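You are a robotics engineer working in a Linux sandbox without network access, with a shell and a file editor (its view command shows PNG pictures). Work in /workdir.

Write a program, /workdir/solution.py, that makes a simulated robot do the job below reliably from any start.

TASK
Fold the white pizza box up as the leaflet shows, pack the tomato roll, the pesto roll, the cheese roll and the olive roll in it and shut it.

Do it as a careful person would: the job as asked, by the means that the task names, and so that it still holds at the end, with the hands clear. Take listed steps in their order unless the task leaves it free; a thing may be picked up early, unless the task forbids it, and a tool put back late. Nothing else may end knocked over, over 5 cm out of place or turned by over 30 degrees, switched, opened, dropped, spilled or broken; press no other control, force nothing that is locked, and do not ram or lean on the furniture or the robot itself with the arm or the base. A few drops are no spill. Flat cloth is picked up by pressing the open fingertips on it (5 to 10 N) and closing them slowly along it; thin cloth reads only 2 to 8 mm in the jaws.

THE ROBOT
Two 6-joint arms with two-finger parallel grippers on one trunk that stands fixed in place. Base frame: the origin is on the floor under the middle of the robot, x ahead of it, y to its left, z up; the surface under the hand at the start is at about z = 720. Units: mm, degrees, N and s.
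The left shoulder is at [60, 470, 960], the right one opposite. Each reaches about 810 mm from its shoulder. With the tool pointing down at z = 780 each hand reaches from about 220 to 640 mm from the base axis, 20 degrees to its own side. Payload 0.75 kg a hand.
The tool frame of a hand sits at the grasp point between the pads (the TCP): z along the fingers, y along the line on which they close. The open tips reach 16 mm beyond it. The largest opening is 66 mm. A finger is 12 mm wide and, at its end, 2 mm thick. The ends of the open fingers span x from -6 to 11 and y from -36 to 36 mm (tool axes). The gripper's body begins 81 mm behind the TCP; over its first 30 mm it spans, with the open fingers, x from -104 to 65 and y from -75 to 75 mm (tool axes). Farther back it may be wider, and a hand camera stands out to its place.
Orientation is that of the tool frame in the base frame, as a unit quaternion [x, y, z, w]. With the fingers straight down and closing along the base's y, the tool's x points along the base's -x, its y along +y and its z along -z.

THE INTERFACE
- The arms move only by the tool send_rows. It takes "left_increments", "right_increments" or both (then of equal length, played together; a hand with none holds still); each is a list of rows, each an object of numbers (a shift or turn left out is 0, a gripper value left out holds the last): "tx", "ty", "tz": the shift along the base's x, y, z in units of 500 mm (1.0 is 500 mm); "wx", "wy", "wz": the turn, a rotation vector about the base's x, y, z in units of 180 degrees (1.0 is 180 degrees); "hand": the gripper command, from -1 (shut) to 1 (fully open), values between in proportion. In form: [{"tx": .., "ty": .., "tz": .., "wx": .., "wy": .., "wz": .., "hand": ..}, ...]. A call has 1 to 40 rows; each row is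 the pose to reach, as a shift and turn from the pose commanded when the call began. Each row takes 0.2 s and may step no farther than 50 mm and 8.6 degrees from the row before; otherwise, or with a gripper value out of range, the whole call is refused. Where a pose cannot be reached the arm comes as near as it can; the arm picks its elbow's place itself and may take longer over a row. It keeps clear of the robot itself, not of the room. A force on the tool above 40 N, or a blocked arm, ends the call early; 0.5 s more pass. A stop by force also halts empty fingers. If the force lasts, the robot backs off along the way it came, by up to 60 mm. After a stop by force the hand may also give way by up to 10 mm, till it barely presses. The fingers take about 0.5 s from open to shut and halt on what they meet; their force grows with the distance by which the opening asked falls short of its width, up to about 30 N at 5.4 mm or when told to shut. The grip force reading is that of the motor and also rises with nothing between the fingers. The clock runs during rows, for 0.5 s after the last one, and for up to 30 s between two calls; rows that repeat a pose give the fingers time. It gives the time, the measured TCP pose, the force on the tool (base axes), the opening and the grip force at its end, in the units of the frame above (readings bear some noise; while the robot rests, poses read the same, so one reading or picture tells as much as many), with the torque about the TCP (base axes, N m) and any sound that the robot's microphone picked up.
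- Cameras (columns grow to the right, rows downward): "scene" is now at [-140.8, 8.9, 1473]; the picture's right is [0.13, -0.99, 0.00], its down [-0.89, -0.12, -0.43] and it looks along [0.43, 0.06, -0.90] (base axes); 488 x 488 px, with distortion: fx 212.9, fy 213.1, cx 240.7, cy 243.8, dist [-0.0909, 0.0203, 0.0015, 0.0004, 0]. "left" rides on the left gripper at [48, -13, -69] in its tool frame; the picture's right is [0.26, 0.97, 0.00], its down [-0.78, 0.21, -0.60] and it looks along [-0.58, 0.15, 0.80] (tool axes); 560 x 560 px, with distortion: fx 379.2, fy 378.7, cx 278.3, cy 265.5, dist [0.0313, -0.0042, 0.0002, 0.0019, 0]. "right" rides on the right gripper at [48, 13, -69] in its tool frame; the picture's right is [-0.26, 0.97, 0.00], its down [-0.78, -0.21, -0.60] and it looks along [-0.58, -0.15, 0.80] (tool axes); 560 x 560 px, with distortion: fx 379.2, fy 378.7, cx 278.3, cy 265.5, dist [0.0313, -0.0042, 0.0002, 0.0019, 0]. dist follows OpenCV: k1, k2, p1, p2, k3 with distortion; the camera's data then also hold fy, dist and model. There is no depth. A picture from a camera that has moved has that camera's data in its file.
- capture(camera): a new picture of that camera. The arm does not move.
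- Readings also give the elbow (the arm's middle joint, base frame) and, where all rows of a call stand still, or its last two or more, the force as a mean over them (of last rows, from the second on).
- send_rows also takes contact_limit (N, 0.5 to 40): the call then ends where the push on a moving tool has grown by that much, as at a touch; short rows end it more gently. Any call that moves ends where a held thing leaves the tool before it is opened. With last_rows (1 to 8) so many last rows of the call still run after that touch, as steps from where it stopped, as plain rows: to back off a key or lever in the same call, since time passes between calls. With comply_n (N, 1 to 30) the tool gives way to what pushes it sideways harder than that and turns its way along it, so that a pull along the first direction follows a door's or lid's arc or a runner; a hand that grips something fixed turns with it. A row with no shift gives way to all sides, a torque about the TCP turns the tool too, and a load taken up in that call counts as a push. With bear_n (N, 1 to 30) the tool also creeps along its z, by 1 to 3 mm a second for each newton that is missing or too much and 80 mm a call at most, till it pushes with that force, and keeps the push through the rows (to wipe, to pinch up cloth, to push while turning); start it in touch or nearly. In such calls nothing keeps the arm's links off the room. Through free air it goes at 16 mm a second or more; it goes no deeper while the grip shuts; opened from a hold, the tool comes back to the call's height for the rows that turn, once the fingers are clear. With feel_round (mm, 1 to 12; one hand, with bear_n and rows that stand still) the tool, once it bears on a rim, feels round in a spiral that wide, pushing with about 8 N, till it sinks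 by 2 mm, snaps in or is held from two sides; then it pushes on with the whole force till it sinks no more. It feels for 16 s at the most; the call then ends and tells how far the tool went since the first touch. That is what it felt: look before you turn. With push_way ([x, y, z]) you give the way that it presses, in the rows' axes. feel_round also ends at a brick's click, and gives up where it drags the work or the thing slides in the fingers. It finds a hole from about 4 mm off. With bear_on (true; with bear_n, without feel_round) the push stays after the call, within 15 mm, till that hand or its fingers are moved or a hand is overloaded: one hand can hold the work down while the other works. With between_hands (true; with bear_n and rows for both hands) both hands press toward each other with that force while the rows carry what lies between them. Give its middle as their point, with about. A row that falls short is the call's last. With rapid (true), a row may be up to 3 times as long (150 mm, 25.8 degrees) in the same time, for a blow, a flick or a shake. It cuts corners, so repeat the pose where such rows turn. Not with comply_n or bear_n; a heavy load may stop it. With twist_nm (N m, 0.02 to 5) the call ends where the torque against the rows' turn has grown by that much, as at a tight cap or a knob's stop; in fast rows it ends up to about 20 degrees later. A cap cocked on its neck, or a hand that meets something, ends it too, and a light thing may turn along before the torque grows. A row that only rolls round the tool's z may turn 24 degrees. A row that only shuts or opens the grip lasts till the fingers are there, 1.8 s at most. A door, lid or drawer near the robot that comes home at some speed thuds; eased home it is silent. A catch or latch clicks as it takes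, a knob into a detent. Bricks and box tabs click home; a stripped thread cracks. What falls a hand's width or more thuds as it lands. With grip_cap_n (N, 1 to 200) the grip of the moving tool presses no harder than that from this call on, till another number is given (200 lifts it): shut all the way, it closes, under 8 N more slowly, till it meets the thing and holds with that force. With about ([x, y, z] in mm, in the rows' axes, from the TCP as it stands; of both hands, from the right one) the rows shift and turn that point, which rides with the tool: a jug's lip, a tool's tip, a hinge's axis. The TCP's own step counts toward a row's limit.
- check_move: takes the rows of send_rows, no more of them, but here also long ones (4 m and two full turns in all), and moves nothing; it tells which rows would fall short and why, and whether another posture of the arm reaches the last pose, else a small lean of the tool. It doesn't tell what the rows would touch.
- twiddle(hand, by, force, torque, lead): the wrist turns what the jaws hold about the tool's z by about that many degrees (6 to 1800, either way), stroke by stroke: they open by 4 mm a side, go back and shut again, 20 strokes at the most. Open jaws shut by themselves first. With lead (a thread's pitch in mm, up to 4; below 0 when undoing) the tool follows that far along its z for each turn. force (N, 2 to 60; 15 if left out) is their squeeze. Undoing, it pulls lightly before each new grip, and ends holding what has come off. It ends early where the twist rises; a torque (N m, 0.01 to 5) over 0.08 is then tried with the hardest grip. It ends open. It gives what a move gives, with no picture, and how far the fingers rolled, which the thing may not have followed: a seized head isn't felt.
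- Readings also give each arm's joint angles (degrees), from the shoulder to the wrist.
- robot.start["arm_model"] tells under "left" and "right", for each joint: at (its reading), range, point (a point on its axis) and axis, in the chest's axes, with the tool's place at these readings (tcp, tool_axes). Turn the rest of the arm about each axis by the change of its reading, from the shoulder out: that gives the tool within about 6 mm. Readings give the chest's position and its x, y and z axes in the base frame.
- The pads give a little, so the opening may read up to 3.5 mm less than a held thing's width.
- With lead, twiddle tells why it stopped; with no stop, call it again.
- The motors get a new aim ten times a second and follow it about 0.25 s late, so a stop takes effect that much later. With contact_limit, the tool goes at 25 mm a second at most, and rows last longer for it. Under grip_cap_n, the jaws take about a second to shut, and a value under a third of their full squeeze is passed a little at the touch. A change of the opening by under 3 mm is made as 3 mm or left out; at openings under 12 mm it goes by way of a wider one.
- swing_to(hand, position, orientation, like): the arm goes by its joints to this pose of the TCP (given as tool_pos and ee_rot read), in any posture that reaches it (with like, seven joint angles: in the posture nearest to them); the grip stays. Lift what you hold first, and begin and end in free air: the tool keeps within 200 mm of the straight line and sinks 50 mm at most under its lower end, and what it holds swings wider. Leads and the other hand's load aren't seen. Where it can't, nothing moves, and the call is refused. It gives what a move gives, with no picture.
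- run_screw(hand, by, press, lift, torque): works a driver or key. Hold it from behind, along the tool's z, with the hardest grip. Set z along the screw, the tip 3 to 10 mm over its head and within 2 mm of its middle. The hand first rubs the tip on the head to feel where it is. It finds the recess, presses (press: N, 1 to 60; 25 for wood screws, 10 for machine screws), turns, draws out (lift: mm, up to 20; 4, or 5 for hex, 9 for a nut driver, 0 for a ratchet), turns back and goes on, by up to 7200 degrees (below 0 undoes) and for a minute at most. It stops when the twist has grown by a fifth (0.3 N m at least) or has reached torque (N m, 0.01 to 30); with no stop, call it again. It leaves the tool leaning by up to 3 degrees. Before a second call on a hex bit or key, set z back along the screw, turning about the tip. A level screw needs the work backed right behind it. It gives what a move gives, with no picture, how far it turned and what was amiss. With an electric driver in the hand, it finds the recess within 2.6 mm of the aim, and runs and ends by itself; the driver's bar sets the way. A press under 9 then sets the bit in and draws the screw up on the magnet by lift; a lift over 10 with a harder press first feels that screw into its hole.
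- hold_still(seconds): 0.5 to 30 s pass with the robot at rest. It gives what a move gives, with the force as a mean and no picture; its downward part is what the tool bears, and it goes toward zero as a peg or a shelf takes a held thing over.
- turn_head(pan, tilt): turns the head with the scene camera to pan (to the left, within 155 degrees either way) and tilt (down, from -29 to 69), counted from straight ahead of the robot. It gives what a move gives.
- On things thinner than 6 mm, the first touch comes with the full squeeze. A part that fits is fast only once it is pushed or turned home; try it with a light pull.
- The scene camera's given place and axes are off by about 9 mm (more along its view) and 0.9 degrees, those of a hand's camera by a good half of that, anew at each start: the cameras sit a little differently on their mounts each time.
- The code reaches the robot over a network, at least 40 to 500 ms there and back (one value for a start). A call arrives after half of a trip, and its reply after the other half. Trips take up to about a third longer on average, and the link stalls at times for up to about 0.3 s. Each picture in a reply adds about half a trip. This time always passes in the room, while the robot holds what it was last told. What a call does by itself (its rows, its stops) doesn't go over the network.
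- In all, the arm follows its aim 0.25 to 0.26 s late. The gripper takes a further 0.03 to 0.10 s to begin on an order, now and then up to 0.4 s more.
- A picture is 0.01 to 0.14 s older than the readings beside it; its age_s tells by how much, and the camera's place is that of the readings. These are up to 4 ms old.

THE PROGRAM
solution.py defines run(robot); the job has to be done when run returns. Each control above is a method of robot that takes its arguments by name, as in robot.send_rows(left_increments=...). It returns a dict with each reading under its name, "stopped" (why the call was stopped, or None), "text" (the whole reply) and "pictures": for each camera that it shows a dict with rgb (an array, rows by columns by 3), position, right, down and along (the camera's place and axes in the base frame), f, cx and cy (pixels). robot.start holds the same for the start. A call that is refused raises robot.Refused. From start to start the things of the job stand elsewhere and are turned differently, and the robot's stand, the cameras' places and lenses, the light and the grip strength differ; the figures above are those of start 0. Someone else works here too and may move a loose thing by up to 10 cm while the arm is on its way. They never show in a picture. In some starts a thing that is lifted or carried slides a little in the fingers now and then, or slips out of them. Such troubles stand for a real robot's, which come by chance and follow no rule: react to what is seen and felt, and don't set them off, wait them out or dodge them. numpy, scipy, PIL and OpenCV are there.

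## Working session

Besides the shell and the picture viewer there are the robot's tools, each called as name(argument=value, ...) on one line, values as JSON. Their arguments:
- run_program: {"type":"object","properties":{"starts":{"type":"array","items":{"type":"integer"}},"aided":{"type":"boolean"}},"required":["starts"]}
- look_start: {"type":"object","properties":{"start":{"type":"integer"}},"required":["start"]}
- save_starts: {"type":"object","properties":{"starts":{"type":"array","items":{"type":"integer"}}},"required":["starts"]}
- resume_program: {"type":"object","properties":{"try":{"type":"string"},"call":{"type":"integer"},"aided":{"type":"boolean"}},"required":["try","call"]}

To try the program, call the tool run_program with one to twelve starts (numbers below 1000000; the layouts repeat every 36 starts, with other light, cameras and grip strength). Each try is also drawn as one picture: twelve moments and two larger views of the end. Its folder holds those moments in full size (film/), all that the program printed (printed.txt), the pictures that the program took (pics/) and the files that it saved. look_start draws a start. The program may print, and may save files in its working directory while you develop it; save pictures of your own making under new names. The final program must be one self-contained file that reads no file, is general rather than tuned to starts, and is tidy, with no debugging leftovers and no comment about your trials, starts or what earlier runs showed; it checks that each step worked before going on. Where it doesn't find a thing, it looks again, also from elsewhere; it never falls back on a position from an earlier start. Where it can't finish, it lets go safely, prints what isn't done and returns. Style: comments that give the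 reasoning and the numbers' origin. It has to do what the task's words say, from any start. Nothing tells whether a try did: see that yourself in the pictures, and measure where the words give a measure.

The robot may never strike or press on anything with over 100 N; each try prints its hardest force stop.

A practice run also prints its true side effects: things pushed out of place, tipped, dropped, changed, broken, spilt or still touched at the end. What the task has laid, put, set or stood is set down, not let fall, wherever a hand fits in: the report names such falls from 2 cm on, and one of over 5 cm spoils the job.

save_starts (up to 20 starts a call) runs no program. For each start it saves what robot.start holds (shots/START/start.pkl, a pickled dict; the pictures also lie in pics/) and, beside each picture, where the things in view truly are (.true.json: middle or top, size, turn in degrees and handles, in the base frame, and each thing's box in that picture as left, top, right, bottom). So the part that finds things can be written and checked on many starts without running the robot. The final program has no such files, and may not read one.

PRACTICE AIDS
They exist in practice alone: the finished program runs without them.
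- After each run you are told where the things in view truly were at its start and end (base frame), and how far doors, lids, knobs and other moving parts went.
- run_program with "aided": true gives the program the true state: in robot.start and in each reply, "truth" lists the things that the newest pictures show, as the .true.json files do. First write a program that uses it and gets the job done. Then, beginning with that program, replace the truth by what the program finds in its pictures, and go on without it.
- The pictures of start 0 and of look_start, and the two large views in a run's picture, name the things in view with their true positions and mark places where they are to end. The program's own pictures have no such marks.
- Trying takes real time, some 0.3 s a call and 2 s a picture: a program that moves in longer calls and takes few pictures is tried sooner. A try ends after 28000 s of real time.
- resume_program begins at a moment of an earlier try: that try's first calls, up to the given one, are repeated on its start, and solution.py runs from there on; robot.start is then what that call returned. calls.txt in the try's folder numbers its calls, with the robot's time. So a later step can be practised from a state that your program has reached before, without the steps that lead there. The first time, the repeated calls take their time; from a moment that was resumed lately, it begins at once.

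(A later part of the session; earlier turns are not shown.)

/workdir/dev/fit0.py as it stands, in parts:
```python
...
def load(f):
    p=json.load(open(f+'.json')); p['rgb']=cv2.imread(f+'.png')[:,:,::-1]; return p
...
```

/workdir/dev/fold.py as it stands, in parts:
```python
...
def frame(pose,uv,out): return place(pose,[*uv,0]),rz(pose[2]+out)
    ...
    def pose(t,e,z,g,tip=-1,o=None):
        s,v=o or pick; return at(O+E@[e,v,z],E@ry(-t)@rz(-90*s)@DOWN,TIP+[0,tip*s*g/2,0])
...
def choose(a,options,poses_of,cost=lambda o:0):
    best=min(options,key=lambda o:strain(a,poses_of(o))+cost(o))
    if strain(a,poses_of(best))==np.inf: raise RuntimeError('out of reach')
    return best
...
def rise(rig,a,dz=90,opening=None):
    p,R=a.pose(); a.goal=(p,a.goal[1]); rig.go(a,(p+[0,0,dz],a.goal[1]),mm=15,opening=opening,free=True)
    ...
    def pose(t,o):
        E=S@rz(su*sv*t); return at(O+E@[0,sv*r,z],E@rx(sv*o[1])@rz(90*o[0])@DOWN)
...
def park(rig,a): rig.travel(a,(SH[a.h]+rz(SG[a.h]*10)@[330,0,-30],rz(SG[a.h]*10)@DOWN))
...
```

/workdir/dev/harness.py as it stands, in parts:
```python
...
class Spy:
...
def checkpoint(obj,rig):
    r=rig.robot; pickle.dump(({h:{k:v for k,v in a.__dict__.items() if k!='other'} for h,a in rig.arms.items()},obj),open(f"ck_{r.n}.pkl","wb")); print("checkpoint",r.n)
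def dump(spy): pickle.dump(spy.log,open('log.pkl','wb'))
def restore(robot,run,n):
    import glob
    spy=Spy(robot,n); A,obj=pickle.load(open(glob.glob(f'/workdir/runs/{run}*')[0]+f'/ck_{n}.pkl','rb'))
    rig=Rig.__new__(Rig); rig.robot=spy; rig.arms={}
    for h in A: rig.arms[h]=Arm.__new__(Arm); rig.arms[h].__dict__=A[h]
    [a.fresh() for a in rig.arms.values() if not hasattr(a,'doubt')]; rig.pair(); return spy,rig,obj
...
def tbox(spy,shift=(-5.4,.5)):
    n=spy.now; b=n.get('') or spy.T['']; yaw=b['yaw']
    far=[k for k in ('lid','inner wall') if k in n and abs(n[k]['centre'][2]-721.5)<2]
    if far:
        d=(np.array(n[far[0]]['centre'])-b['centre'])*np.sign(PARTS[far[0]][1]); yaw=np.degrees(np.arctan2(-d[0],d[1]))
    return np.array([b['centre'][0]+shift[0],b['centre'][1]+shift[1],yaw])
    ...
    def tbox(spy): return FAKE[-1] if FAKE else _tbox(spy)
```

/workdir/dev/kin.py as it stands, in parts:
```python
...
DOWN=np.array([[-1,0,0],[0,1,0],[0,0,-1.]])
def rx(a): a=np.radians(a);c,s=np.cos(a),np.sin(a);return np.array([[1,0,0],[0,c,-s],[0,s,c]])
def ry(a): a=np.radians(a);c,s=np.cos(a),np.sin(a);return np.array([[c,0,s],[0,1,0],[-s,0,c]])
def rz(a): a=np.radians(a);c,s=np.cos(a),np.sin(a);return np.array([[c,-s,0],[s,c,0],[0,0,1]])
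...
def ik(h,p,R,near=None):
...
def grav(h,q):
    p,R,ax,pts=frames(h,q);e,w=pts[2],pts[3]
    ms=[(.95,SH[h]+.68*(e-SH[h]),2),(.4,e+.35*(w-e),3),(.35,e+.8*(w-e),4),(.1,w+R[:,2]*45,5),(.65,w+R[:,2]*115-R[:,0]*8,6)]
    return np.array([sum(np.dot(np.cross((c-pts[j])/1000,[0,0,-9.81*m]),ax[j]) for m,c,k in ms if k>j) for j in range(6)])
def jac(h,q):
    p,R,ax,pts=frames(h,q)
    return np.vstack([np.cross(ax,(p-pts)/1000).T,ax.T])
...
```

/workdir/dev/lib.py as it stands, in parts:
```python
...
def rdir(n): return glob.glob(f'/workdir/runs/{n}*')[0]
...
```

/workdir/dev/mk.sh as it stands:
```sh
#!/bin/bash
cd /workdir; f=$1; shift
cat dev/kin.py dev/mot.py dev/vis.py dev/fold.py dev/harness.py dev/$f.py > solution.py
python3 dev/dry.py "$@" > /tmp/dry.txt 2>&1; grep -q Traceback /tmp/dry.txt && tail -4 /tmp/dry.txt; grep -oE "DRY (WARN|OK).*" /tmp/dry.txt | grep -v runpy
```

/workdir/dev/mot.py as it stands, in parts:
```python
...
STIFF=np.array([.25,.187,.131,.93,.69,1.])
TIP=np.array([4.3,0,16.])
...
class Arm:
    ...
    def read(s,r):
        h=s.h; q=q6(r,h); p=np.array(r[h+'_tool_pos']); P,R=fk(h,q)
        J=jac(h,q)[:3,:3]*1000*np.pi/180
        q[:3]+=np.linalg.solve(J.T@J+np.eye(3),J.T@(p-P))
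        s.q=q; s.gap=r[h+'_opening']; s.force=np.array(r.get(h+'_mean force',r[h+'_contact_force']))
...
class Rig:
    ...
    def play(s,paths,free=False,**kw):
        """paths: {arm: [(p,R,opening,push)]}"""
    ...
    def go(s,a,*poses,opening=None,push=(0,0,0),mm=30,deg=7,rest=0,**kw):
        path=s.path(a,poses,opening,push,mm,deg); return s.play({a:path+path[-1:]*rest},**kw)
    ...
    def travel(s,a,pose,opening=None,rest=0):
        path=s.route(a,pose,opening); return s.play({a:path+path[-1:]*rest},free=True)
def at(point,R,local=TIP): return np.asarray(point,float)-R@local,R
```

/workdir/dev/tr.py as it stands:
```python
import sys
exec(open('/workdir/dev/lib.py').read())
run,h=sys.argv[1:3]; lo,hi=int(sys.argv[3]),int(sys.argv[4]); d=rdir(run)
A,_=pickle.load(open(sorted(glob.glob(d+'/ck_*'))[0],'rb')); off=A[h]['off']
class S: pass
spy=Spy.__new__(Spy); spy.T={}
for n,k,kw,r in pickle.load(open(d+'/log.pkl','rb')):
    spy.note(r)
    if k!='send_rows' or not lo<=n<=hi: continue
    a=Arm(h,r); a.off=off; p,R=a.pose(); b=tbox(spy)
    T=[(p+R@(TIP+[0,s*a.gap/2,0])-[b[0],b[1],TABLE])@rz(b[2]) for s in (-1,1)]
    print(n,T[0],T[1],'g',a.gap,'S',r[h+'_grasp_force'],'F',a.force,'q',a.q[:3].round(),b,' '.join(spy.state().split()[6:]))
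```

View /workdir/start0/pics/000_scene.png

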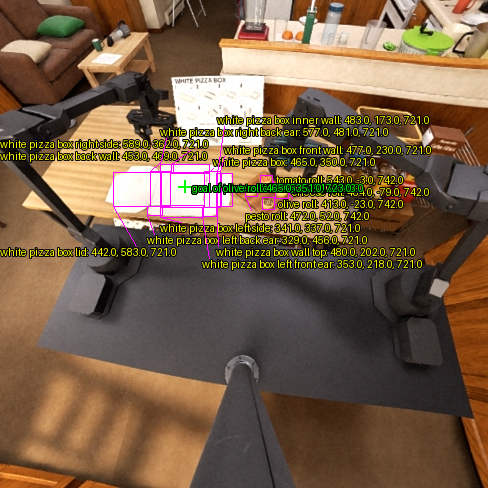

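```bash
cd /workdir; for r in 019 020 021 022 023; do echo == $r; cat runs/${r}*/printed.txt | cut -c1-260 | head -24; done; grep -n "def stroke" -A26 runs/023*/solution.py | cut -c1-220
```

```text
== 019
[420.6 271.5  -2.9] 43close[g58 0°] 44t8[g57 12°] 45t17[g21 4°] 46done[g46 3°]
[425.6 269.5  -2.6] 51close[g56 3°] 52t8[g56 16°] STOPPED stopped in row 6 (left hand): the force on the tool passed its limit at 40 N (the readings are from after the stop); the commanded pose is now the measured one
53t19[g49 7°] 54t28[g0 1°] 55done[g46 5°]
[429.6 265.5  -2.9] 60close[g48 6°] 61t8[g48 16°] 62t19[g48 27°] 63t28[g48 36°] 64done[g60 12°]
[427.6 266.5  -2.9] 69close[g47 13°] 70t8[g47 23°] 71t19[g47 35°] 72t30[g45 47°] 73t40[g45 57°] 74done[g58 25°]
[428.6 265.5  -2.9] 79close[g43 24°] 80t8[g42 35°] 81t19[g42 46°] 82t30[g41 58°] 83t40[g41 69°] 84done[g52 34°]
[430.6 265.5  -2.9] 89close[g11 70°] 90t8[g2 92°] 91t19[g3 101°] 92t30[g3 112°] 93t40[g6 118°] 94faces[g5 119°] 95done[g46 67°]
[443.6 261.5  -2.9] STOPPED stopped in row 21 (left hand): the held thing left the tool; the commanded pose is now the measured one
100over D43 g23.1[g22 139°] 101done[g66 75°]
[444.6 260.5  -3.2] STOPPED stopped in row 23 (left hand): the held thing left the tool; the commanded pose is now the measured one
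106over D48 g25.5[g27 139°] 107done[g66 80°]
checkpoint 107
[441.6 260.5  -3.6] 112close[g57 -0°] 113t8[g57 12°] 114t17[g33 5°] 115done[g45 4°]
[441.6 260.5  -3.9] 120close[g58 4°] 121t8[g57 16°] STOPPED stopped in row 6 (left hand): the force on the tool passed its limit at 40 N (the readings are from after the stop); the commanded pose is now the measured one
122t19[g47 6°] 123t28[g0 6°] 124done[g46 6°]
[441.6 258.5  -4.2] 129close[g58 6°] 130t8[g51 17°] 131t19[g48 27°] 132t28[g48 36°] 133done[g60 12°]
[442.6 257.5  -4.2] 138close[g54 12°] 139t8[g47 23°] 140t19[g47 34°] 141t30[g46 45°] 142t40[g46 55°] 143done[g58 24°]
[442.6 256.5  -4.2] 148close[g48 24°] 149t8[g41 37°] 150t19[g41 48°] 151t30[g41 59°] 152t40[g38 71°] 153done[g50 34°]
[443.6 255.5  -4.5] 158close[g3 80°] 159t8[g2 92°] 160t19[g3 101°] 161t30[g4 109°] 162t40[g8 115°] 163faces[g6 118°] 164done[g46 66°]
[440.6 254.5  -5.2] 169over D37 g19.6[g21 141°] 170done[g66 76°]
[445.6 251.5  -5.2] 175over D45 g23.7[g24 142°] 176done[g66 80°]
checkpoint 177
== 020
right side [420.6 271.5  -2.9] 43close[g57 0°] 44t8[g55 12°] 45t19[g9 0°] 46done[g46 0°]
left side [421.6 268.5  -1.9] STOPPED stopped in row 1 (left hand): the force on the tool passed its limit at 46 N (the readings are from after the stop); the commanded pose is now the measured one
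51close[g66 0°] 52t8[g31 0°] 53done[g46 0°]
lid flap [431.6 269.5  -1.3] 58close[g40 0°] 59t8[g40 10°] 60t19[g40 21°] 61t30[g40 31°] 62t40[g40 41°] 63done[g52 15°]
left lid wing [433.6 270.5  -1.5] 68close[g58 0°] 69t8[g47 10°] 70t19[g7 0°] 71done[g40 0°]
right lid wing [442.6 272.5  -1.5] 76close[g43 0°] 77t8[g42 10°] 78t19[g41 21°] 79t30[g41 32°] 80t40[g40 42°] 81done[g52 17°]
== 021
box [442.0, 148.0, 722.0] y-5 t0 LS80 LFE-1 RS79 RFE-4 LBE-1 RBE-4
box [434.0, 107.0, 722.0] y-5 t0 LS80 RS79 LFE-1 RFE-4 LBE-1 RBE-4
checkpoint 191
(1, 0) 194 mid g 65.4 S 0.0 box [448.0, 101.0, 722.0] y-9 t0 LBE6 LFE-1 LS117 RFE-4 BW-2 LID1
195 120 g 65.7 S 0.1 box [450.0, 96.0, 722.0] y-9 t0 LBE1 LS109 LFE-1 RFE-4 RS79
196 pinch g 29.6 S 0.1 box [450.0, 96.0, 722.0] y-9 t0 LS109 LBE1 LFE-1 RFE-4 RS79
198 open g 65.7 S 0.0 box [453.0, 96.0, 721.0] y-10 t0 LBE1 LFE-1 LS111 RFE-4 RS79
199 done g 66.1 S 0.0 box [453.0, 96.0, 722.0] y-10 t0 LBE1 LFE-1 LS80 RFE-4 RS79
Traceback (most recent call last):
  File "solution.py", line 378, in run
    b=tbox(spy); fold_ear(rig,L,b,su,1,80,gap,noter(L)); spy.capture(camera='right')
                 ~~~~~~~~^^^^^^^^^^^^^^^^^^^^^^^^^^^^^^
  File "solution.py", line 307, in fold_ear
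    o=choose(a,[(s,l) for s in (1,-1) for l in range(-30,31,5)],poses,lambda o:abs(o[1])); P=poses(o); print(o,end=' ')
  File "solution.py", line 292, in choose
    if strain(a,poses_of(best))==np.inf: raise RuntimeError('out of reach')
                                         ^^^^^^^^^^^^^^^^^^^^^^^^^^^^^^^^^^
RuntimeError: out of reach
== 022
box [424.0, 257.0, 722.0] y-5 t0 RS79 LS80 RBE-4 LBE-1 RFE-4 LFE-1
box [422.0, 258.0, 722.0] y-5 t0 RS79 LS80 RBE-4 LBE-1 RFE-4 LFE-1
checkpoint 191
1 194 grip g 1.9 S 22.1 box [422.0, 259.0, 722.0] y-5 t0 LBE1 RFE-4 LS86 LFE-1
195 90 g 1.9 S 22.0 box [420.0, 260.0, 722.0] y-4 t0 LBE90 RFE-4 LS86 LFE-1
196 top g 2.3 S 21.9 box [421.0, 262.0, 722.0] y-5 t0 LBE146 LS85 RFE-4 LFE-1 RS79
200 done g 20.1 S 0.0 box [420.0, 262.0, 722.0] y-5 t0 LBE78 RFE-4 LS79 LFE-1 RBE-4
-1 203 grip g 1.9 S 22.2 box [420.0, 262.0, 722.0] y-5 t0 LFE-1 RFE-4 LS86 RS79 LBE78 RBE-4
204 90 g 1.9 S 21.9 box [420.0, 262.0, 722.0] y-5 t0 LFE24 FW-1 RFE-4 LS87 RS79 LBE78 RBE-4
205 top g 1.9 S 21.8 box [420.0, 262.0, 722.0] y-5 t0 LFE25 RFE-4 LS87 RS79 LBE78 RBE-4
STOPPED stopped in row 9 (left hand): the force on the tool passed its limit at 40 N (the readings are from after the stop); the commanded pose is now the measured one
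209 done g 20.1 S 0.1 box [461.0, 245.0, 722.0] y-8 t0 LFE2 RFE-4 LS80 RS79 LBE78 RBE-4
checkpoint 214
-1 217 grip g 0.0 S 16.8 box [461.0, 245.0, 722.0] y-8 t0 LFE2 LS80 RFE-4 RS79 LBE78
218 90 g 0.0 S 16.9 box [461.0, 245.0, 722.0] y-8 t0 LFE2 LS80 RFE-4 RS79 LBE78
219 top g 0.0 S 17.4 box [461.0, 245.0, 722.0] y-8 t0 LFE2 LS80 RFE-4 RS79 LBE78
STOPPED stopped in row 4 (left hand): the force on the tool passed its limit at 48 N (the readings are from after the stop) (hand on the other arm); the commanded pose is now the measured one
223 done g 20.1 S 0.1 box [461.0, 245.0, 722.0] y-8 t0 LFE2 RFE-4 LS80 RS79 LBE78
Traceback (most recent call last):
  File "solution.py", line 375, in run
== 023
box [419.0, 256.0, 722.0] y-1 t0 LS80 LFE-1 LBE-1 RS79 RFE-4
(-1, 20) box [370.0, 296.0, 722.0] y26 t0 LFE61 LS80 RFE-4 RS79 LBE-1 RBE-4
(1, -20) STOPPED ["left hand out of reach, approached as far as the arm can: row 16 (row 16: the arm would meet the robot's body; short by 3.0 mm and 2.0 degrees)"]
STOPPED ["left hand out of reach, approached as far as the arm can: row 1 (row 1: the arm would meet the robot's body; short by 20.0 mm and 2.0 degrees)"]
STOPPED ["left hand out of reach, approached as far as the arm can: row 1 (row 1: the arm would meet the robot's body; short by 32.0 mm and 4.0 degrees)"]
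STOPPED ["left hand out of reach, approached as far as the arm can: row 1 (row 1: the arm would meet the robot's body; short by 31.0 mm and 2.0 degrees)"]
STOPPED ["left hand out of reach, approached as far as the arm can: row 1 (row 1: the arm would meet the robot's body; short by 8.0 mm and 6.0 degrees)"]
STOPPED ["left hand out of reach, approached as far as the arm can: row 1 (row 1: the arm would meet the robot's body; short by 6.0 mm and 7.0 degrees)"]
box [370.0, 296.0, 722.0] y26 t0 LBE-1 LFE61 RFE-4 LS80
(1, 0) box [373.0, 308.0, 722.0] y22 t0 RFE76 LFE61 RS80 LS80 RBE-4 LBE-1
(-1, 0) box [375.0, 309.0, 722.0] y22 t0 RBE78 LFE61 RS81 RFE76
checkpoint 229
234close[g50 0°] 235t8[g50 8°] 236t19[g50 15°] 237t30[g46 25°] 238t40[g46 36°] 239done[g58 13°]
box [372.0, 314.0, 722.0] y21 t0 IW13 RFE76 LFE61 RS80 LS80 RBE78
244close[g46 13°] 245t8[g46 24°] 246t19[g45 34°] 247t30[g45 44°] 248t40[g44 52°] 249done[g57 23°]
box [371.0, 318.0, 722.0] y21 t0 IW23 RFE76 LFE61 RS80 LS80 RBE78
254close[g43 23°] 255t8[g41 34°] 256t19[g41 45°] 257t30[g41 56°] 258t40[g38 67°] 259done[g50 31°]
box [369.0, 322.0, 722.0] y21 t0 IW31 RFE76 LFE61 RS80 LS80 RBE78
box [419.0, 80.0, 722.0] y0 t0 LFE61 LS80 IW31 RFE76 LBE-1 RS80 RBE78
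checkpoint 268
(1, -20, -10)
271 w1 g 12.2 e [-2.2 -2.8  4. ] [419, 80, 721] y0 t0 IW31 RBE78 LS80 RS80 LFE61 LBE-1
272 w2 g 18.6 e [ 0.4 -5.1  1.8] [420, 80, 721] y1 t0 IW66 WT11 FW8 RBE78 LFE61 LS80 RS80 RFE76 LBE-1
273 w3 g 35.7 e [-0.2 -4.4  1. ] [420, 80, 721] y1 t0 IW71 WT12 FW17 LFE61 RBE78 LS80 RS80 RFE76 LBE-1
263:def stroke(rig,a,O,E,W,phi,goal,note=print):
264-    """One stroke of one hand on a flap: O on its crease, E's x points outward, W its width, phi its angle now."""
265-    def pose(t,e,z=0,g=66,s=None):
266-        s=s or side; return at(O+E@[e,0,CARD+z],E@ry(-t)@rz(-90*s)@DOWN,TIP+[0,-s*g/2,0])
267-    side=best_side(a,lambda s:[pose(t,0,s=s) for t in range(0,43,6)])
268-    def anchor():
269-        p,R=a.pose(); return ((p+R@(TIP+[0,-side*a.gap/2,0])-O)@E)[0]
270-    def row(t,e,g,push,z=0): return pose(t,e,z,g)+(g,np.array(push,float))
271-    edge=W*np.cos(np.radians(phi))+1.5*np.sin(np.radians(phi)); over=phi>55
272-    g=66 if over else min(66,edge+9); e=edge+5-g; t0=-1 if over else -2.8*66/g; press=E@[-2 if over else -BIAS,0,-13]
273-    rig.travel(a,pose(t0,e,75,g),opening=g); rig.go(a,pose(t0,e,10,g),mm=15)
274-    rig.go(a,pose(t0,e,0,g),mm=3,push=(0,0,-5)); rig.go(a,a.goal,push=press)
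275-    if over:
276-        e=anchor(); D=-e; path=[row(0,e,k,press) for k in np.linspace(g,D+1.5,6)]
277-        path+=[row(t,e,D*np.cos(np.radians(t))+1.5,press) for t in np.arange(4,41,4)]; t=40
278-        b=np.radians(180-goal); end=D*np.sin(b)/np.sin(b+np.radians(t))
279-        path+=[row(t,e,k,press) for k in np.linspace(path[-1][2],end,5)[1:]]
280-        rig.play({a:path+path[-1:]*3},grip_cap_n=200); note(f'over D{D:.0f} g{end:.1f}')
281-    else:
282-        rig.go(a,a.goal,opening=0,grip_cap_n=CAP,push=press,rest=9); note('close'); t=t0; top=40
283-        while t<top:
284-            e=anchor(); t1=min(top,t+11); g=a.gap
285-            rig.go(a,*[pose(k,e,0,g+1) for k in np.linspace(t,t1,4)[1:]],deg=2,push=press); t=t1; note(f't{t:.0f}')
286-            if a.gap<g-12 and phi<20: break
287-        if phi>=20 and a.gap<25: rig.go(a,pose(t,anchor(),0,a.gap/2),push=press,rest=4); note('faces')
288-    e=anchor(); g=a.gap; wide=66 if over else min(66,max(g+12,W*.6+15)); n=max(3,int(t/5))
289-    rig.play({a:[row(t*(1-k),e,g+(wide-g)*min(1,2*k),press*.2) for k in np.linspace(0,1,n+1)[1:]]+[row(0,e,wide,(0,0,0),z) for z in (8,20,40,60,75)]}); note('done')
```

```bash
cd /workdir; cat dev/lib.py; grep -l bear_n runs/*/solution.py; cat runs/025*/printed.txt | cut -c1-250 | head -8; ls runs/025*; sed -i 's/^A,_=pickle.load(open(sorted(glob.glob(d+.\/ck_\*.))\[0\],.rb.))/A,_=pickle.load(open((sorted(glob.glob(d+"\/ck_*")) or glob.glob("\/workdir\/runs\/018*\/ck_38.pkl"))[0],"rb"))/' dev/tr.py; python3 dev/tr.py 025 left 43 68
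```

```text
import glob
for _f in ('kin','mot','vis','fold','harness'): exec(open(f'/workdir/dev/{_f}.py').read())
def rdir(n): return glob.glob(f'/workdir/runs/{n}*')[0]
def shots(n):
    out=[];st={}
    for i,k,kw,r in pickle.load(open(rdir(n)+'/log.pkl','rb')):
        st={**st,**r}
        if k=='capture': out.append((i,kw['camera'],r['pictures'][kw['camera']],st))
    return out
def grid(ims,w,name='a'):
    ims=list(ims)
    while len(ims)%w: ims.append(ims[0]*0)
    cv2.imwrite(f'/workdir/v/{name}.png',np.vstack([np.hstack(ims[i:i+w]) for i in range(0,len(ims),w)]))
[420.6 271.5  -2.9] STOPPED stopped in row 8 (left hand): the force on the tool passed its limit at 40 N (the readings are from after the stop); the commanded pose is now the measured one
47set e0[g53 0°] 48close e4[g48 -0°] 49t12 e9[g30 0°] 50t27 e24[g0 -0°] 51t42 e24[g0 -0°] 52done[g51 -0°]
[409.6 271.5  -3.9] STOPPED stopped in row 8 (left hand): the force on the tool passed its limit at 40 N (the readings are from after the stop); the commanded pose is now the measured one
57set e2[g54 -0°] 58close e6[g47 -0°] 59t12 e12[g32 0°] 60t27 e29[g0 -0°] 61t42 e29[g0 -0°] STOPPED ["left hand out of reach, approached as far as the arm can: row 8 (row 8: the arm would meet the robot's body; short by 3.0 mm and 4.0 degrees)"]
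62done[g51 -0°]
[397.6 269.5  -5.5] STOPPED ["left hand out of reach, approached as far as the arm can: row 1 (row 1: the arm would meet the robot's body; short by 40.0 mm and 6.0 degrees)"]
STOPPED ["left hand out of reach, approached as far as the arm can: row 1 (row 1: the arm would meet the robot's body; short by 10.0 mm and 6.0 degrees)"]
STOPPED ["left hand out of reach, approached as far as the arm can: row 1 (row 1: the arm would meet the robot's body; short by 11.0 mm and 3.0 degrees)"]
calls.txt
ck_38.pkl
film
film.png
log.pkl
printed.txt
solution.py
43 [-159.3  -50.5   74.6] [-105.9  -50.5   82.2] g 54.0 S 0.0 F [ 2.5 -2.8  6.6] q [ 52.  12. 128.] [420.6 271.5  -2.9] 
44 [-161.4  -49.4    8.3] [-107.9  -49.7   15.7] g 54.0 S 0.1 F [-2.6  5.2  7.8] q [ 52.  23. 129.] [420.6 271.5  -2.9] 
45 [-157.8  -49.     1.3] [-101.6  -49.8    8.4] g 56.6 S 0.1 F [ 3.2 -4.7 -0.4] q [ 52.  25. 128.] [420.6 271.5  -2.9] 
46 [-155.   -48.1    0.9] [-103.   -49.1    3.4] g 52.1 S 0.0 F [-15.5  11.1  21.6] q [ 49.  27. 125.] [423.6 271.5  -2.3] 
47 [-156.3  -48.6    0. ] [-103.2  -49.4    3.1] g 53.2 S 0.0 F [ 8.9 -8.6 22.4] q [ 49.  27. 126.] [423.6 271.5  -2.3] 
48 [-150.9  -48.5    0.2] [-103.1  -49.3    3.2] g 47.9 S 6.5 F [ 4.7 -4.8 22.7] q [ 49.  27. 126.] [420.6 271.5  -2.3] 
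49 [-134.   -50.2    9.9] [-104.2  -50.1    3.8] g 30.4 S 0.4 F [-2.5  4.   7.6] q [ 42.  31. 115.] [416.6 271.5  -3.2] 
50 [-112.2  -48.3    3.7] [-112.2  -48.3    3.7] g 0.0 S 17.2 F [-11.9   7.8   5.9] q [ 38.  39. 104.] [410.6 271.5  -3.9] 
51 [-112.   -48.5    3.6] [-112.   -48.5    3.6] g 0.0 S 17.7 F [-13.4  10.9  20.9] q [34. 48. 92.] [410.6 271.5  -3.9] 
52 [-167.8  -50.5   72.6] [-116.5  -49.8   72. ] g 51.3 S 0.0 F [ -1.6   2.8 -10.4] q [ 51.  13. 127.] [409.6 271.5  -3.9] 
53 [-163.3  -47.8   72.4] [-109.5  -47.6   79.2] g 54.3 S 0.1 F [  8.9 -10.8  -5.2] q [ 53.  11. 131.] [409.6 271.5  -3.9] 
54 [-160.2  -49.6    7.9] [-106.4  -50.1   15.3] g 54.3 S 0.0 F [-3.4  1.3  7.3] q [ 54.  23. 131.] [409.6 271.5  -3.9] 
55 [-160.7  -48.4    0.6] [-95.8 -49.6   9. ] g 65.4 S 0.0 F [ 8.  -4.   1.6] q [ 53.  24. 130.] [409.6 271.5  -3.9] 
56 [-155.6  -48.2    0.7] [-102.9  -49.     3.3] g 52.8 S 0.0 F [-14.   11.3  20.1] q [ 50.  26. 127.] [411.6 271.5  -3.6] 
57 [-157.1  -48.5    0.2] [-103.2  -49.     3.4] g 54.0 S 0.1 F [ 8.7 -6.8 23.7] q [ 50.  25. 128.] [411.6 271.5  -3.6] 
58 [-150.6  -48.5    0.2] [-104.   -48.8    3.2] g 46.7 S 6.5 F [ 3.5 -1.  21.2] q [ 51.  25. 128.] [408.6 270.5  -3.9] 
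59 [-136.6  -50.    10.2] [-105.3  -49.7    3.9] g 31.9 S 0.4 F [-3.3  6.6 12.1] q [ 44.  29. 118.] [404.6 270.5  -4.5] 
60 [-114.5  -47.7    4. ] [-114.5  -47.7    4. ] g 0.0 S 12.3 F [-10.8   8.2   5.9] q [ 39.  37. 108.] [397.6 269.5  -5.5] 
61 [-114.6  -47.7    3.7] [-114.6  -47.7    3.7] g 0.0 S 12.0 F [-11.5  10.8  19.7] q [36. 46. 96.] [397.6 269.5  -5.5] 
62 [-166.   -49.9    7. ] [-115.3  -47.7    3.3] g 50.9 S 0.2 F [ 8.8 -0.7 21.5] q [ 50.  25. 128.] [397.6 269.5  -5.5] 
63 [-168.7  -49.7    7.2] [-115.3  -47.4    3.3] g 53.6 S 0.1 F [ 6.1 -3.1 14.7] q [ 50.  25. 128.] [397.6 269.5  -5.5] 
64 [-168.7  -49.7    7.2] [-115.2  -47.5    3.3] g 53.6 S 0.0 F [ 6.8 -2.3 15.1] q [ 50.  25. 128.] [397.6 269.5  -5.5] 
65 [-168.7  -49.7    7.2] [-115.2  -47.5    3.3] g 53.6 S 0.1 F [ 6.5 -2.7 14.6] q [ 50.  25. 128.] [397.6 269.5  -5.5] 
66 [-168.7  -49.7    7.2] [-115.2  -47.5    3.3] g 53.6 S 0.1 F [ 6.6 -2.9 14.8] q [ 50.  25. 128.] [397.6 269.5  -5.5] 
67 [-168.7  -49.7    7.2] [-115.2  -47.5    3.3] g 53.6 S 0.1 F [ 6.7 -3.  15.5] q [ 50.  25. 128.] [397.6 269.5  -5.5] 
68 [-152.9  -50.3    5.7] [-117.7  -48.7    3.3] g 35.3 S 0.9 F [ 6.6 -2.6  9.3] q [ 50.  25. 128.] [390.6 267.5  -6.5] 
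```

```bash
cd /workdir; python3 - <<'E'
import pickle,glob
L=pickle.load(open(glob.glob('runs/025*')[0]+'/log.pkl','rb'))
for n,k,kw,r in L:
    if n in (55,): print(r['text'][:1500])
E
sed -n 1,12p runs/025*/calls.txt | cut -c1-400; grep -E "^ *5[45]" runs/025*/calls.txt | cut -c1-600; cat dev/replay.py
```

```text
clock: 118.7
left_tool_pos: [277.5, 217.3, 740.5]
left_ee_rot: [0.757, 0.648, 0.047, 0.063]
left_contact_force: [8.0, -4.0, 1.6]
left_wrist_torque: [0.0, 0.25, -0.11]
left_opening: 65.4
left_grasp_force: 0.0
left_joint angles: [52.8, 24.5, 0.0, 129.8, -17.7, 19.6, -29.8]
left_elbow: [168.1, 328.0, 1208.0]
right_tool_pos: [394.2, -411.1, 930.7]
right_ee_rot: [-0.06, 0.998, -0.01, 0.02]
right_contact_force: [1.6, 0.6, 1.9]
right_wrist_torque: [-0.05, 0.43, -0.03]
right_opening: 66.1
right_grasp_force: 0.1
right_joint angles: [10.9, 0.3, 0.0, 115.2, -1.6, 62.4, 4.6]
right_elbow: [120.0, -458.0, 1260.2]
left joints allow a turn about the tool's z of: [30.0, -200.0]
chest position: [-0.1, -0.2, 959.9]
chest axes: [[1.0, 0.0, 0.0], [0.0, 1.0, 0.0], [0.0, 0.0, 1.0]]
head pan, tilt: [-16.4, 62.4]
stops so far: 2, the hardest at 40 N
stopped in row 8 (left hand): the force on the tool passed its limit at 40 N (the readings are from after the stop); the commanded pose is now the measured one
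1 1.9 s send_rows
2 4.3 s send_rows
3 4.7 s capture
4 7.6 s send_rows
5 7.9 s capture
6 10.5 s send_rows
7 10.8 s capture
8 14.8 s send_rows
9 15.2 s capture
10 17.9 s send_rows
11 18.2 s capture
12 20.8 s send_rows
54 116.1 s send_rows
55 118.7 s send_rows
import sys,pickle,glob,os,runpy,io,contextlib,numpy as np
def replay(run):
    d=glob.glob(f'/workdir/runs/{run}*')[0]; L=pickle.load(open(d+'/log.pkl','rb')); os.makedirs('/tmp/rep',exist_ok=True); os.chdir('/tmp/rep')
    src=open(d+'/solution.py').read(); g={}; exec(src,g); out=[]; RIG=[]
    import re
    m=re.search(r"restore\(robot,'(\d+)',(\d+)\)",src[src.rindex('def run'):])
    st={}
    if m:
        for n,k,kw,r in pickle.load(open(glob.glob(f'/workdir/runs/{m[1]}*')[0]+'/log.pkl','rb')):
            if n<=int(m[2]): st.update(r)
    class Mock:
        Refused=Exception; start=st; i=0
        def __getattr__(s,k):
            def f(**kw):
                n,k2,_,r=L[Mock.i]; Mock.i+=1; assert k==k2; return r
            return f
    play=g['Rig'].play
    def play2(s,paths,**kw):
        q0={a:a.q.copy() for a in paths}; r=play(s,paths,**kw)
        for a in paths: out.append(dict(n=s.robot.n,h=a.h,q0=q0[a],q=a.q.copy(),qc=g['ik'](a.h,*a.cmd,a.q),aim=a.aim.copy(),lead=a.lead.copy(),push=a.push,F=a.force,z=(a.pose()[0]+a.pose()[1]@g['TIP'])[2],gap=a.gap,bad=bool(r['stopped']) or 'approached' in r['text']))
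        return r
    g['Rig'].play=play2
    with contextlib.redirect_stdout(io.StringIO()):
        try: g['run'](Mock())
        except Exception as e: print(e,file=sys.stderr)
    return out
```

```bash
cd /workdir; cat > dev/a11.py <<'E'
exec(open('/workdir/dev/lib.py').read())
import itertools
S=np.array(list(itertools.product((1,-1),repeat=6)))
print('r: for lean(out from shoulder) -25,0,20,42: worst friction force / with 10N press / q5')
for r in range(260,620,30):
    row=[]
    for lean in (-42,-25,0,20,42):
        R=ry(-lean)@DOWN; p,R=at([60+r,470,723],R); q=ik('left',p,R)
        if q is None or abs(q[4])<1: row.append('     -      '); continue
        G=grav('left',q); J=jac('left',q); feel=np.linalg.inv(J.T)[:3]/STIFF
        F=(S*(FR0+FR1*abs(G)))@feel.T
        row.append('%3.0f %3.0f %4.0f'%(np.linalg.norm(F,axis=1).max(),np.linalg.norm(F+[0,0,10],axis=1).max(),q[4]))
    print(r,' | '.join(row))
E
python3 dev/a11.py; python3 - <<'E'
import pickle,glob,numpy as np
exec(open('/workdir/dev/lib.py').read())
# free-air readings vs reach
for run in ('008','018','019','024'):
    L=pickle.load(open(rdir(run)+'/log.pkl','rb'))
    out=[]
    for n,k,kw,r in L:
        if k=='send_rows' and r['left_tool_pos'][2]>780: out.append((round(np.hypot(r['left_tool_pos'][0]-60,r['left_tool_pos'][1]-470)),round(np.linalg.norm(r['left_contact_force']))))
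    print(run,sorted(set(out))[::2])
E
```

```text
r: for lean(out from shoulder) -25,0,20,42: worst friction force / with 10N press / q5
260  32  39   74 |  30  37   54 |  29  37   20 |  32  41   13 |  41  51   63
290  35  41   78 |  31  37   58 |  29  37   24 |  31  40    8 |  36  46   54
320  38  44   83 |  33  39   62 |  29  37   28 |  31  39    4 |  33  43   47
350  43  48   89 |  35  41   67 |  30  37   32 |      -       |  32  41   41
380  50  55   95 |  39  44   71 |  32  38   36 |  30  38    4 |  31  40   36
410  65  69  102 |  44  49   77 |  33  39   40 |  31  38    8 |  30  39   31
440 118 121  112 |  52  56   82 |  36  41   44 |  32  38   12 |  30  39   26
470      -       |  69  72   90 |  39  44   49 |  33  39   16 |  31  39   22
500      -       | 142 144  101 |  44  49   54 |  35  41   21 |  32  39   17
530      -       |      -       |  53  56   59 |  38  43   25 |  33  40   13
560      -       |      -       |  69  71   66 |  43  47   30 |  35  42    8
590      -       |      -       | 131 132   77 |  49  53   35 |  39  45    3
008 [(326, 15), (340, 16), (473, 36), (501, 31), (522, 27)]
018 [(333, 15), (361, 11), (468, 16), (557, 26)]
019 [(322, 9), (334, 10), (337, 16), (339, 11), (340, 12), (342, 14), (361, 10), (374, 10), (550, 9), (555, 10), (558, 26), (564, 28), (565, 29), (567, 31), (570, 10), (578, 10)]
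024 [(252, 16), (309, 11), (335, 15), (340, 11), (368, 17), (374, 11), (428, 10), (429, 11), (481, 9), (516, 11), (529, 23), (560, 28)]
```

```bash
cd /workdir; cat > dev/new.py <<'E'
def jaw(O,E,o,t,e,z,g,tip):
    """Hand over a crease: tilted inward by t, with its inner (-1), middle (0) or outer (1) tip at e outside the crease and z over the table."""
    s,v,lean=o
    return at(O+E@[e,v,z],E@ry(-t)@rx(lean)@rz(-90*s)@DOWN,TIP+[0,tip*s*g/2,0])
def ray(a): return np.array([np.cos(np.radians(a)),np.sin(np.radians(a))])
def nip(rig,a,O,E,W,note=print,spots=(0,),top=42,D=4,cap=7,bear=6,step=2.):
    g=min(66,W+D+9); t0=-np.degrees(step/g); held=W+D-1; e=-D+(g-held)/2
    o=choose(a,[(s,v,0) for s in (1,-1) for v in spots],lambda o:[jaw(O,E,o,t0,-D,60,g,-1)]+[jaw(O,E,o,t,e,CARD,held,-1) for t in np.linspace(0,top,5)],lambda o:spots.index(o[1]))
    rig.travel(a,jaw(O,E,o,t0,-D,60,g,-1),opening=g); rig.go(a,jaw(O,E,o,t0,-D,9,g,-1),mm=15,free=True,grip_cap_n=200)
    kw=dict(bear_n=bear,push_way=[0,0,-1],push=(0,0,-.01))
    r=rig.go(a,jaw(O,E,o,t0,-D,CARD,g,-1),mm=3,rest=6,**kw); note('set',r)
    r=rig.go(a,a.goal,opening=W-3,rest=5,grip_cap_n=cap,**kw); note('close',r)
    p,R=a.pose(); held=a.gap; e=((p+R@(TIP+[0,-o[0]*held/2,0])-O)@E)[0]
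    for t1 in ([top] if top<15 else [10,top]):
        r=rig.go(a,*[jaw(O,E,o,t,e,CARD,held,-1) for t in np.linspace(t0,t1,int((t1-t0)/2.5)+1)[1:]],**kw); note(f't{t1}',r); t0=t1
    ok=a.gap>W-2.5
    rig.go(a,a.goal,opening=min(66,held+10),rest=1,grip_cap_n=200); a.doubt[2,2]=100
    p,R=a.goal; rig.go(a,(p+[0,0,70],R),mm=15,free=True); note('done',r)
    return ok
def wrap(rig,a,O,E,W,phi,goal,note=print,spots=(0,),t0=-15,cap=9):
    hinge=np.array([0,CARD/2]); h=min(18,((hinge+W*ray(phi))[1]-1.5-4.5)/np.cos(np.radians(t0))); r=W-h
    def roll(o,f):
        m=np.radians(90+t0-f); g=h*np.tan(m)+CARD/np.cos(m)
        return jaw(O,E,o,t0,*(hinge+W*ray(f)+1.5*ray(f-90)-h*ray(90+t0)),g,1),g
    swing=lambda o,t:jaw(O,E,o,t,*(hinge+r*ray(90+t)),0,0)
    iron=lambda o,f,t,g:jaw(O,E,o,t,*(hinge+r*ray(f)+1.5*ray(f-90)),g,1)
    o=choose(a,[(s,v,0) for s in (1,-1) for v in spots],lambda o:[roll(o,phi)[0]]+[swing(o,t) for t in np.linspace(t0,42,6)]+[iron(o,goal,20,24)],lambda o:spots.index(o[1]))
    (p,R),g=roll(o,phi); print(f'h{h:.0f} g{g:.0f}',end=' ')
    rig.travel(a,(p+[0,0,65],R),opening=min(66,g+15)); rig.go(a,(p,R),mm=12,free=True,grip_cap_n=200); note('set')
    rig.go(a,a.goal,opening=0,grip_cap_n=cap,rest=4); note('close')
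    mid=(phi+90+t0)/2
    for f0,f1 in ((phi,mid),(mid,90+t0)): rig.go(a,*[roll(o,f)[0] for f in np.linspace(f0,f1,6)[1:]]); note('roll')
    rig.go(a,*[swing(o,t) for t in np.linspace(t0,42,12)],grip_cap_n=200); note('swing')
    rows=[iron(o,132,42,g)+(g,np.zeros(3)) for g in np.linspace(3,24,8)[1:]]
    rig.play({a:rows}); note('open')
    rig.go(a,*[iron(o,132+(goal-132)*k,42-22*k,24) for k in np.linspace(0,1,7)[1:]],rest=1); note('iron')
    rig.go(a,*[iron(o,goal+(100-goal)*k,20-20*k,24) for k in np.linspace(0,1,7)[1:]],iron(o,80,0,24)); rise(rig,a,60); note('done')
E
sed -i 's#dev/fold.py dev/harness.py#dev/fold.py dev/new.py dev/harness.py#' dev/mk.sh; sed -i "s/'fold','harness'/'fold','new','harness'/" dev/lib.py
cat >> dev/harness.py <<'E'
def tracer(spy,a,part,O,E,text=False):
    def note(tag,r=None):
        t=spy.T.get(part); p,R=a.pose(); T=sorted([((p+R@(TIP+[0,s*a.gap/2,0])-O)@E)[[0,2]].round(1).tolist() for s in (-1,1)])
        print(f"{spy.n} {tag} {t['now'] if t else -1:.0f}° g{a.gap:.1f} S{spy.last[a.h+'_grasp_force']:.0f} {T} F{(a.force@E).round()} {spy.T['']['centre']}",[l for l in r['text'].split('\n') if not l.startswith(('left','right','chest','head','clock','stops'))] if r and text else '')
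    return note
E
cat > dev/e16.py <<'E'
def run(robot):
    spy,rig,b=restore(robot,'018',38); L=rig.arms['left']; R=rig.arms['right']
    try:
        park(rig,R)
        for p in ([330,350,950.],[450,200,900],[350,300,850]): rig.travel(L,(np.array(p),rz(p[2]-900)@DOWN))
        for part,uv,out,spots in (('right side',(99,0),0,(50,0)),('left side',(-99,0),180,(50,0))):
            O,E=frame(tbox(spy),uv,out)
            if nip(rig,L,O,E,51.2,tracer(spy,L,part,O,E,out==0),spots):
                O,E=frame(tbox(spy),uv,out); wrap(rig,L,O,E,51.2,spy.T[part]['now'],160,tracer(spy,L,part,O,E),spots,t0=-10)
        checkpoint(b,rig)
    finally: dump(spy)
E
dev/mk.sh e16 018 38
```

```text
DRY OK 20 calls 42 s
```

resume_program(try="018_start35", call=38, aided=true)

```text
start 35: the program ran to its end; ended at 122 s after 20 calls; force stops 0; side effects: none; picture: runs/026_start35/film.png
truly, at the start (base frame, mm): white pizza box middle [417.0, 109.0, 721.0], turned 4.0 degrees; tomato roll middle [300.0, -289.0, 742.0], turned 177.0 degrees; white pizza box inside top [417.0, 111.0, 723.0], turned 4.0 degrees; pesto roll middle [390.0, -294.0, 742.0], turned -103.0 degrees; cheese roll middle [306.0, -193.0, 742.0], turned -23.0 degrees; olive roll middle [396.0, -198.0, 742.0], turned 57.0 degrees; white pizza box left side middle [293.0, 100.0, 721.0], turned to 0.0 degrees (shut 90.0, open 0.0); white pizza box left front ear middle [302.0, -19.0, 721.0], turned to -0.0 degrees (shut 90.0, open 0.0); white pizza box front wall middle [426.0, -10.0, 721.0], turned to -0.0 degrees (shut 90.0, open 0.0); white pizza box wall top middle [428.0, -39.0, 721.0], turned to -0.0 degrees (shut 90.0, open 0.0); white pizza box inner wall middle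 [430.0, -67.0, 721.0], turned to -0.0 degrees (shut 90.0, open 0.0); white pizza box left back ear middle [284.0, 219.0, 721.0], turned to 0.0 degrees (shut 90.0, open 0.0); white pizza box back wall middle [409.0, 229.0, 721.0], turned to -0.0 degrees (shut 90.0, open 0.0); serving board middle [348.0, -243.0, 726.0], turned 177.0 degrees; white pizza box right side middle [542.0, 119.0, 721.0], turned to 0.0 degrees (shut 90.0, open 0.0); white pizza box right front ear middle [550.0, -1.0, 721.0], turned to -0.0 degrees (shut 90.0, open 0.0)
truly, at the end (base frame, mm): white pizza box middle [432.0, 270.0, 722.0], turned -3.0 degrees; tomato roll middle [300.0, -289.0, 742.0], turned 177.0 degrees; white pizza box inside top [432.0, 272.0, 723.0], turned -3.0 degrees; pesto roll middle [390.0, -294.0, 742.0], turned -103.0 degrees; cheese roll middle [306.0, -193.0, 742.0], turned -23.0 degrees; olive roll middle [396.0, -198.0, 742.0], turned 57.0 degrees; white pizza box left side middle [307.0, 277.0, 722.0], turned to 0.0 degrees (shut 90.0, open 0.0); white pizza box left front ear middle [301.0, 157.0, 722.0], turned to 0.0 degrees (shut 90.0, open 0.0); white pizza box front wall middle [425.0, 151.0, 722.0], turned to 0.0 degrees (shut 90.0, open 0.0); white pizza box wall top middle [424.0, 122.0, 722.0], turned to -0.0 degrees (shut 90.0, open 0.0); white pizza box inner wall middle [422.0, 94.0, 722.0], turned to -0.0 degrees (shut 90.0, open 0.0); white pizza box left back ear middle [314.0, 396.0, 722.0], turned to 0.0 degrees (shut 90.0, open 0.0); white pizza box back wall middle [438.0, 390.0, 722.0], turned to -0.0 degrees (shut 90.0, open 0.0); white pizza box right side middle [556.0, 264.0, 722.0], turned to 0.0 degrees (shut 90.0, open 0.0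); white pizza box right front ear middle [550.0, 144.0, 722.0], turned to 0.0 degrees (shut 90.0, open 0.0); serving board middle [348.0, -243.0, 726.0], turned 177.0 degrees
truly, parts that move: white pizza box left side turns from 90 (shut) to 0 (open) degrees: 0 at the start, 0 to 0 on the way, 0 at the end; white pizza box left front ear turns from 90 (shut) to 0 (open) degrees: -0 at the start, -0 to -0 on the way, 0 at the end; white pizza box front wall turns from 90 (shut) to 0 (open) degrees: -0 at the start, -0 to -0 on the way, 0 at the end; white pizza box wall top turns from 90 (shut) to 0 (open) degrees: -0 at the start, -0 to -0 on the way, -0 at the end; white pizza box inner wall turns from 90 (shut) to 0 (open) degrees: -0 at the start, -0 to -0 on the way, -0 at the end; white pizza box left back ear turns from 90 (shut) to 0 (open) degrees: 0 at the start, 0 to 0 on the way, 0 at the end; white pizza box back wall turns from 90 (shut) to 0 (open) degrees: -0 at the start, -0 to -0 on the way, -0 at the end; white pizza box right side turns from 90 (shut) to 0 (open) degrees: 0 at the start, 0 to 0.1 on the way, 0 at the end
45 set 0° g66.1 S0 [[-1.7, 4.3], [64.4, 2.7]] F[-15.   6.  14.] [427.0, 270.0, 721.0] []
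46 close 0° g49.4 S2 [[8.1, 4.1], [57.5, 3.2]] F[-8.  3. 11.] [434.0, 268.0, 721.0] []
47 t10 0° g49.0 S1 [[8.8, 4.0], [57.1, 12.5]] F[12. -6. 13.] [434.0, 268.0, 721.0] []
48 t42 0° g47.9 S0 [[10.9, 4.8], [46.0, 37.4]] F[-0. -2. 11.] [437.0, 268.0, 722.0] []
50 done 0° g59.7 S0 [[2.6, 66.0], [46.9, 106.0]] F[12. -7. -8.] [430.0, 272.0, 722.0] []
53 set 0° g63.5 S0 [[-3.9, 3.7], [59.5, 1.2]] F[ 9. -7. 14.] [432.0, 271.0, 722.0] 
54 close -0° g49.8 S3 [[0.2, 3.4], [49.9, 1.2]] F[ 2. -3. 13.] [431.0, 270.0, 722.0] 
55 t10 -0° g47.9 S0 [[0.3, 3.6], [47.6, 11.4]] F[11. -5. 12.] [431.0, 270.0, 722.0] 
56 t42 -0° g47.9 S0 [[-0.1, 4.6], [35.7, 36.4]] F[12. -4. 12.] [431.0, 270.0, 722.0] 
58 done 0° g59.7 S0 [[-2.0, 64.4], [42.1, 104.5]] F[-9.  6. -9.] [432.0, 270.0, 722.0] 
checkpoint 58
```

```bash
cd /workdir; cat > dev/e16.py <<'E'
def run(robot):
    spy,rig,b=restore(robot,'018',38); L=rig.arms['left']; R=rig.arms['right']
    try:
        park(rig,R)
        for p in ([330,350,950.],[450,200,900],[350,300,850]): rig.travel(L,(np.array(p),rz(p[2]-900)@DOWN))
        for step,bear,cap in ((3.2,14,7),(4.2,14,7),(2.4,14,7),(3.2,9,5),(3.2,18,10)):
          for part,uv,out,spots in (('right side',(99,0),0,(50,0)),('left side',(-99,0),180,(50,0))):
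            O,E=frame(tbox(spy),uv,out); print('--',part,step,bear,cap)
            tr=tracer(spy,L,part,O,E)
            nip(rig,L,O,E,51.2,lambda t,r=None:tr(t) if t!='done' else 0,spots,top=9,D=5,cap=cap,bear=bear,step=step)
        checkpoint(b,rig)
    finally: dump(spy)
E
sed -i 's/rig.go(a,a.goal,opening=W-3,rest=5,grip_cap_n=cap/rig.go(a,a.goal,opening=W-4,rest=7,grip_cap_n=cap/' dev/new.py
dev/mk.sh e16 018 38
```

```text
DRY OK 74 calls 139 s
```

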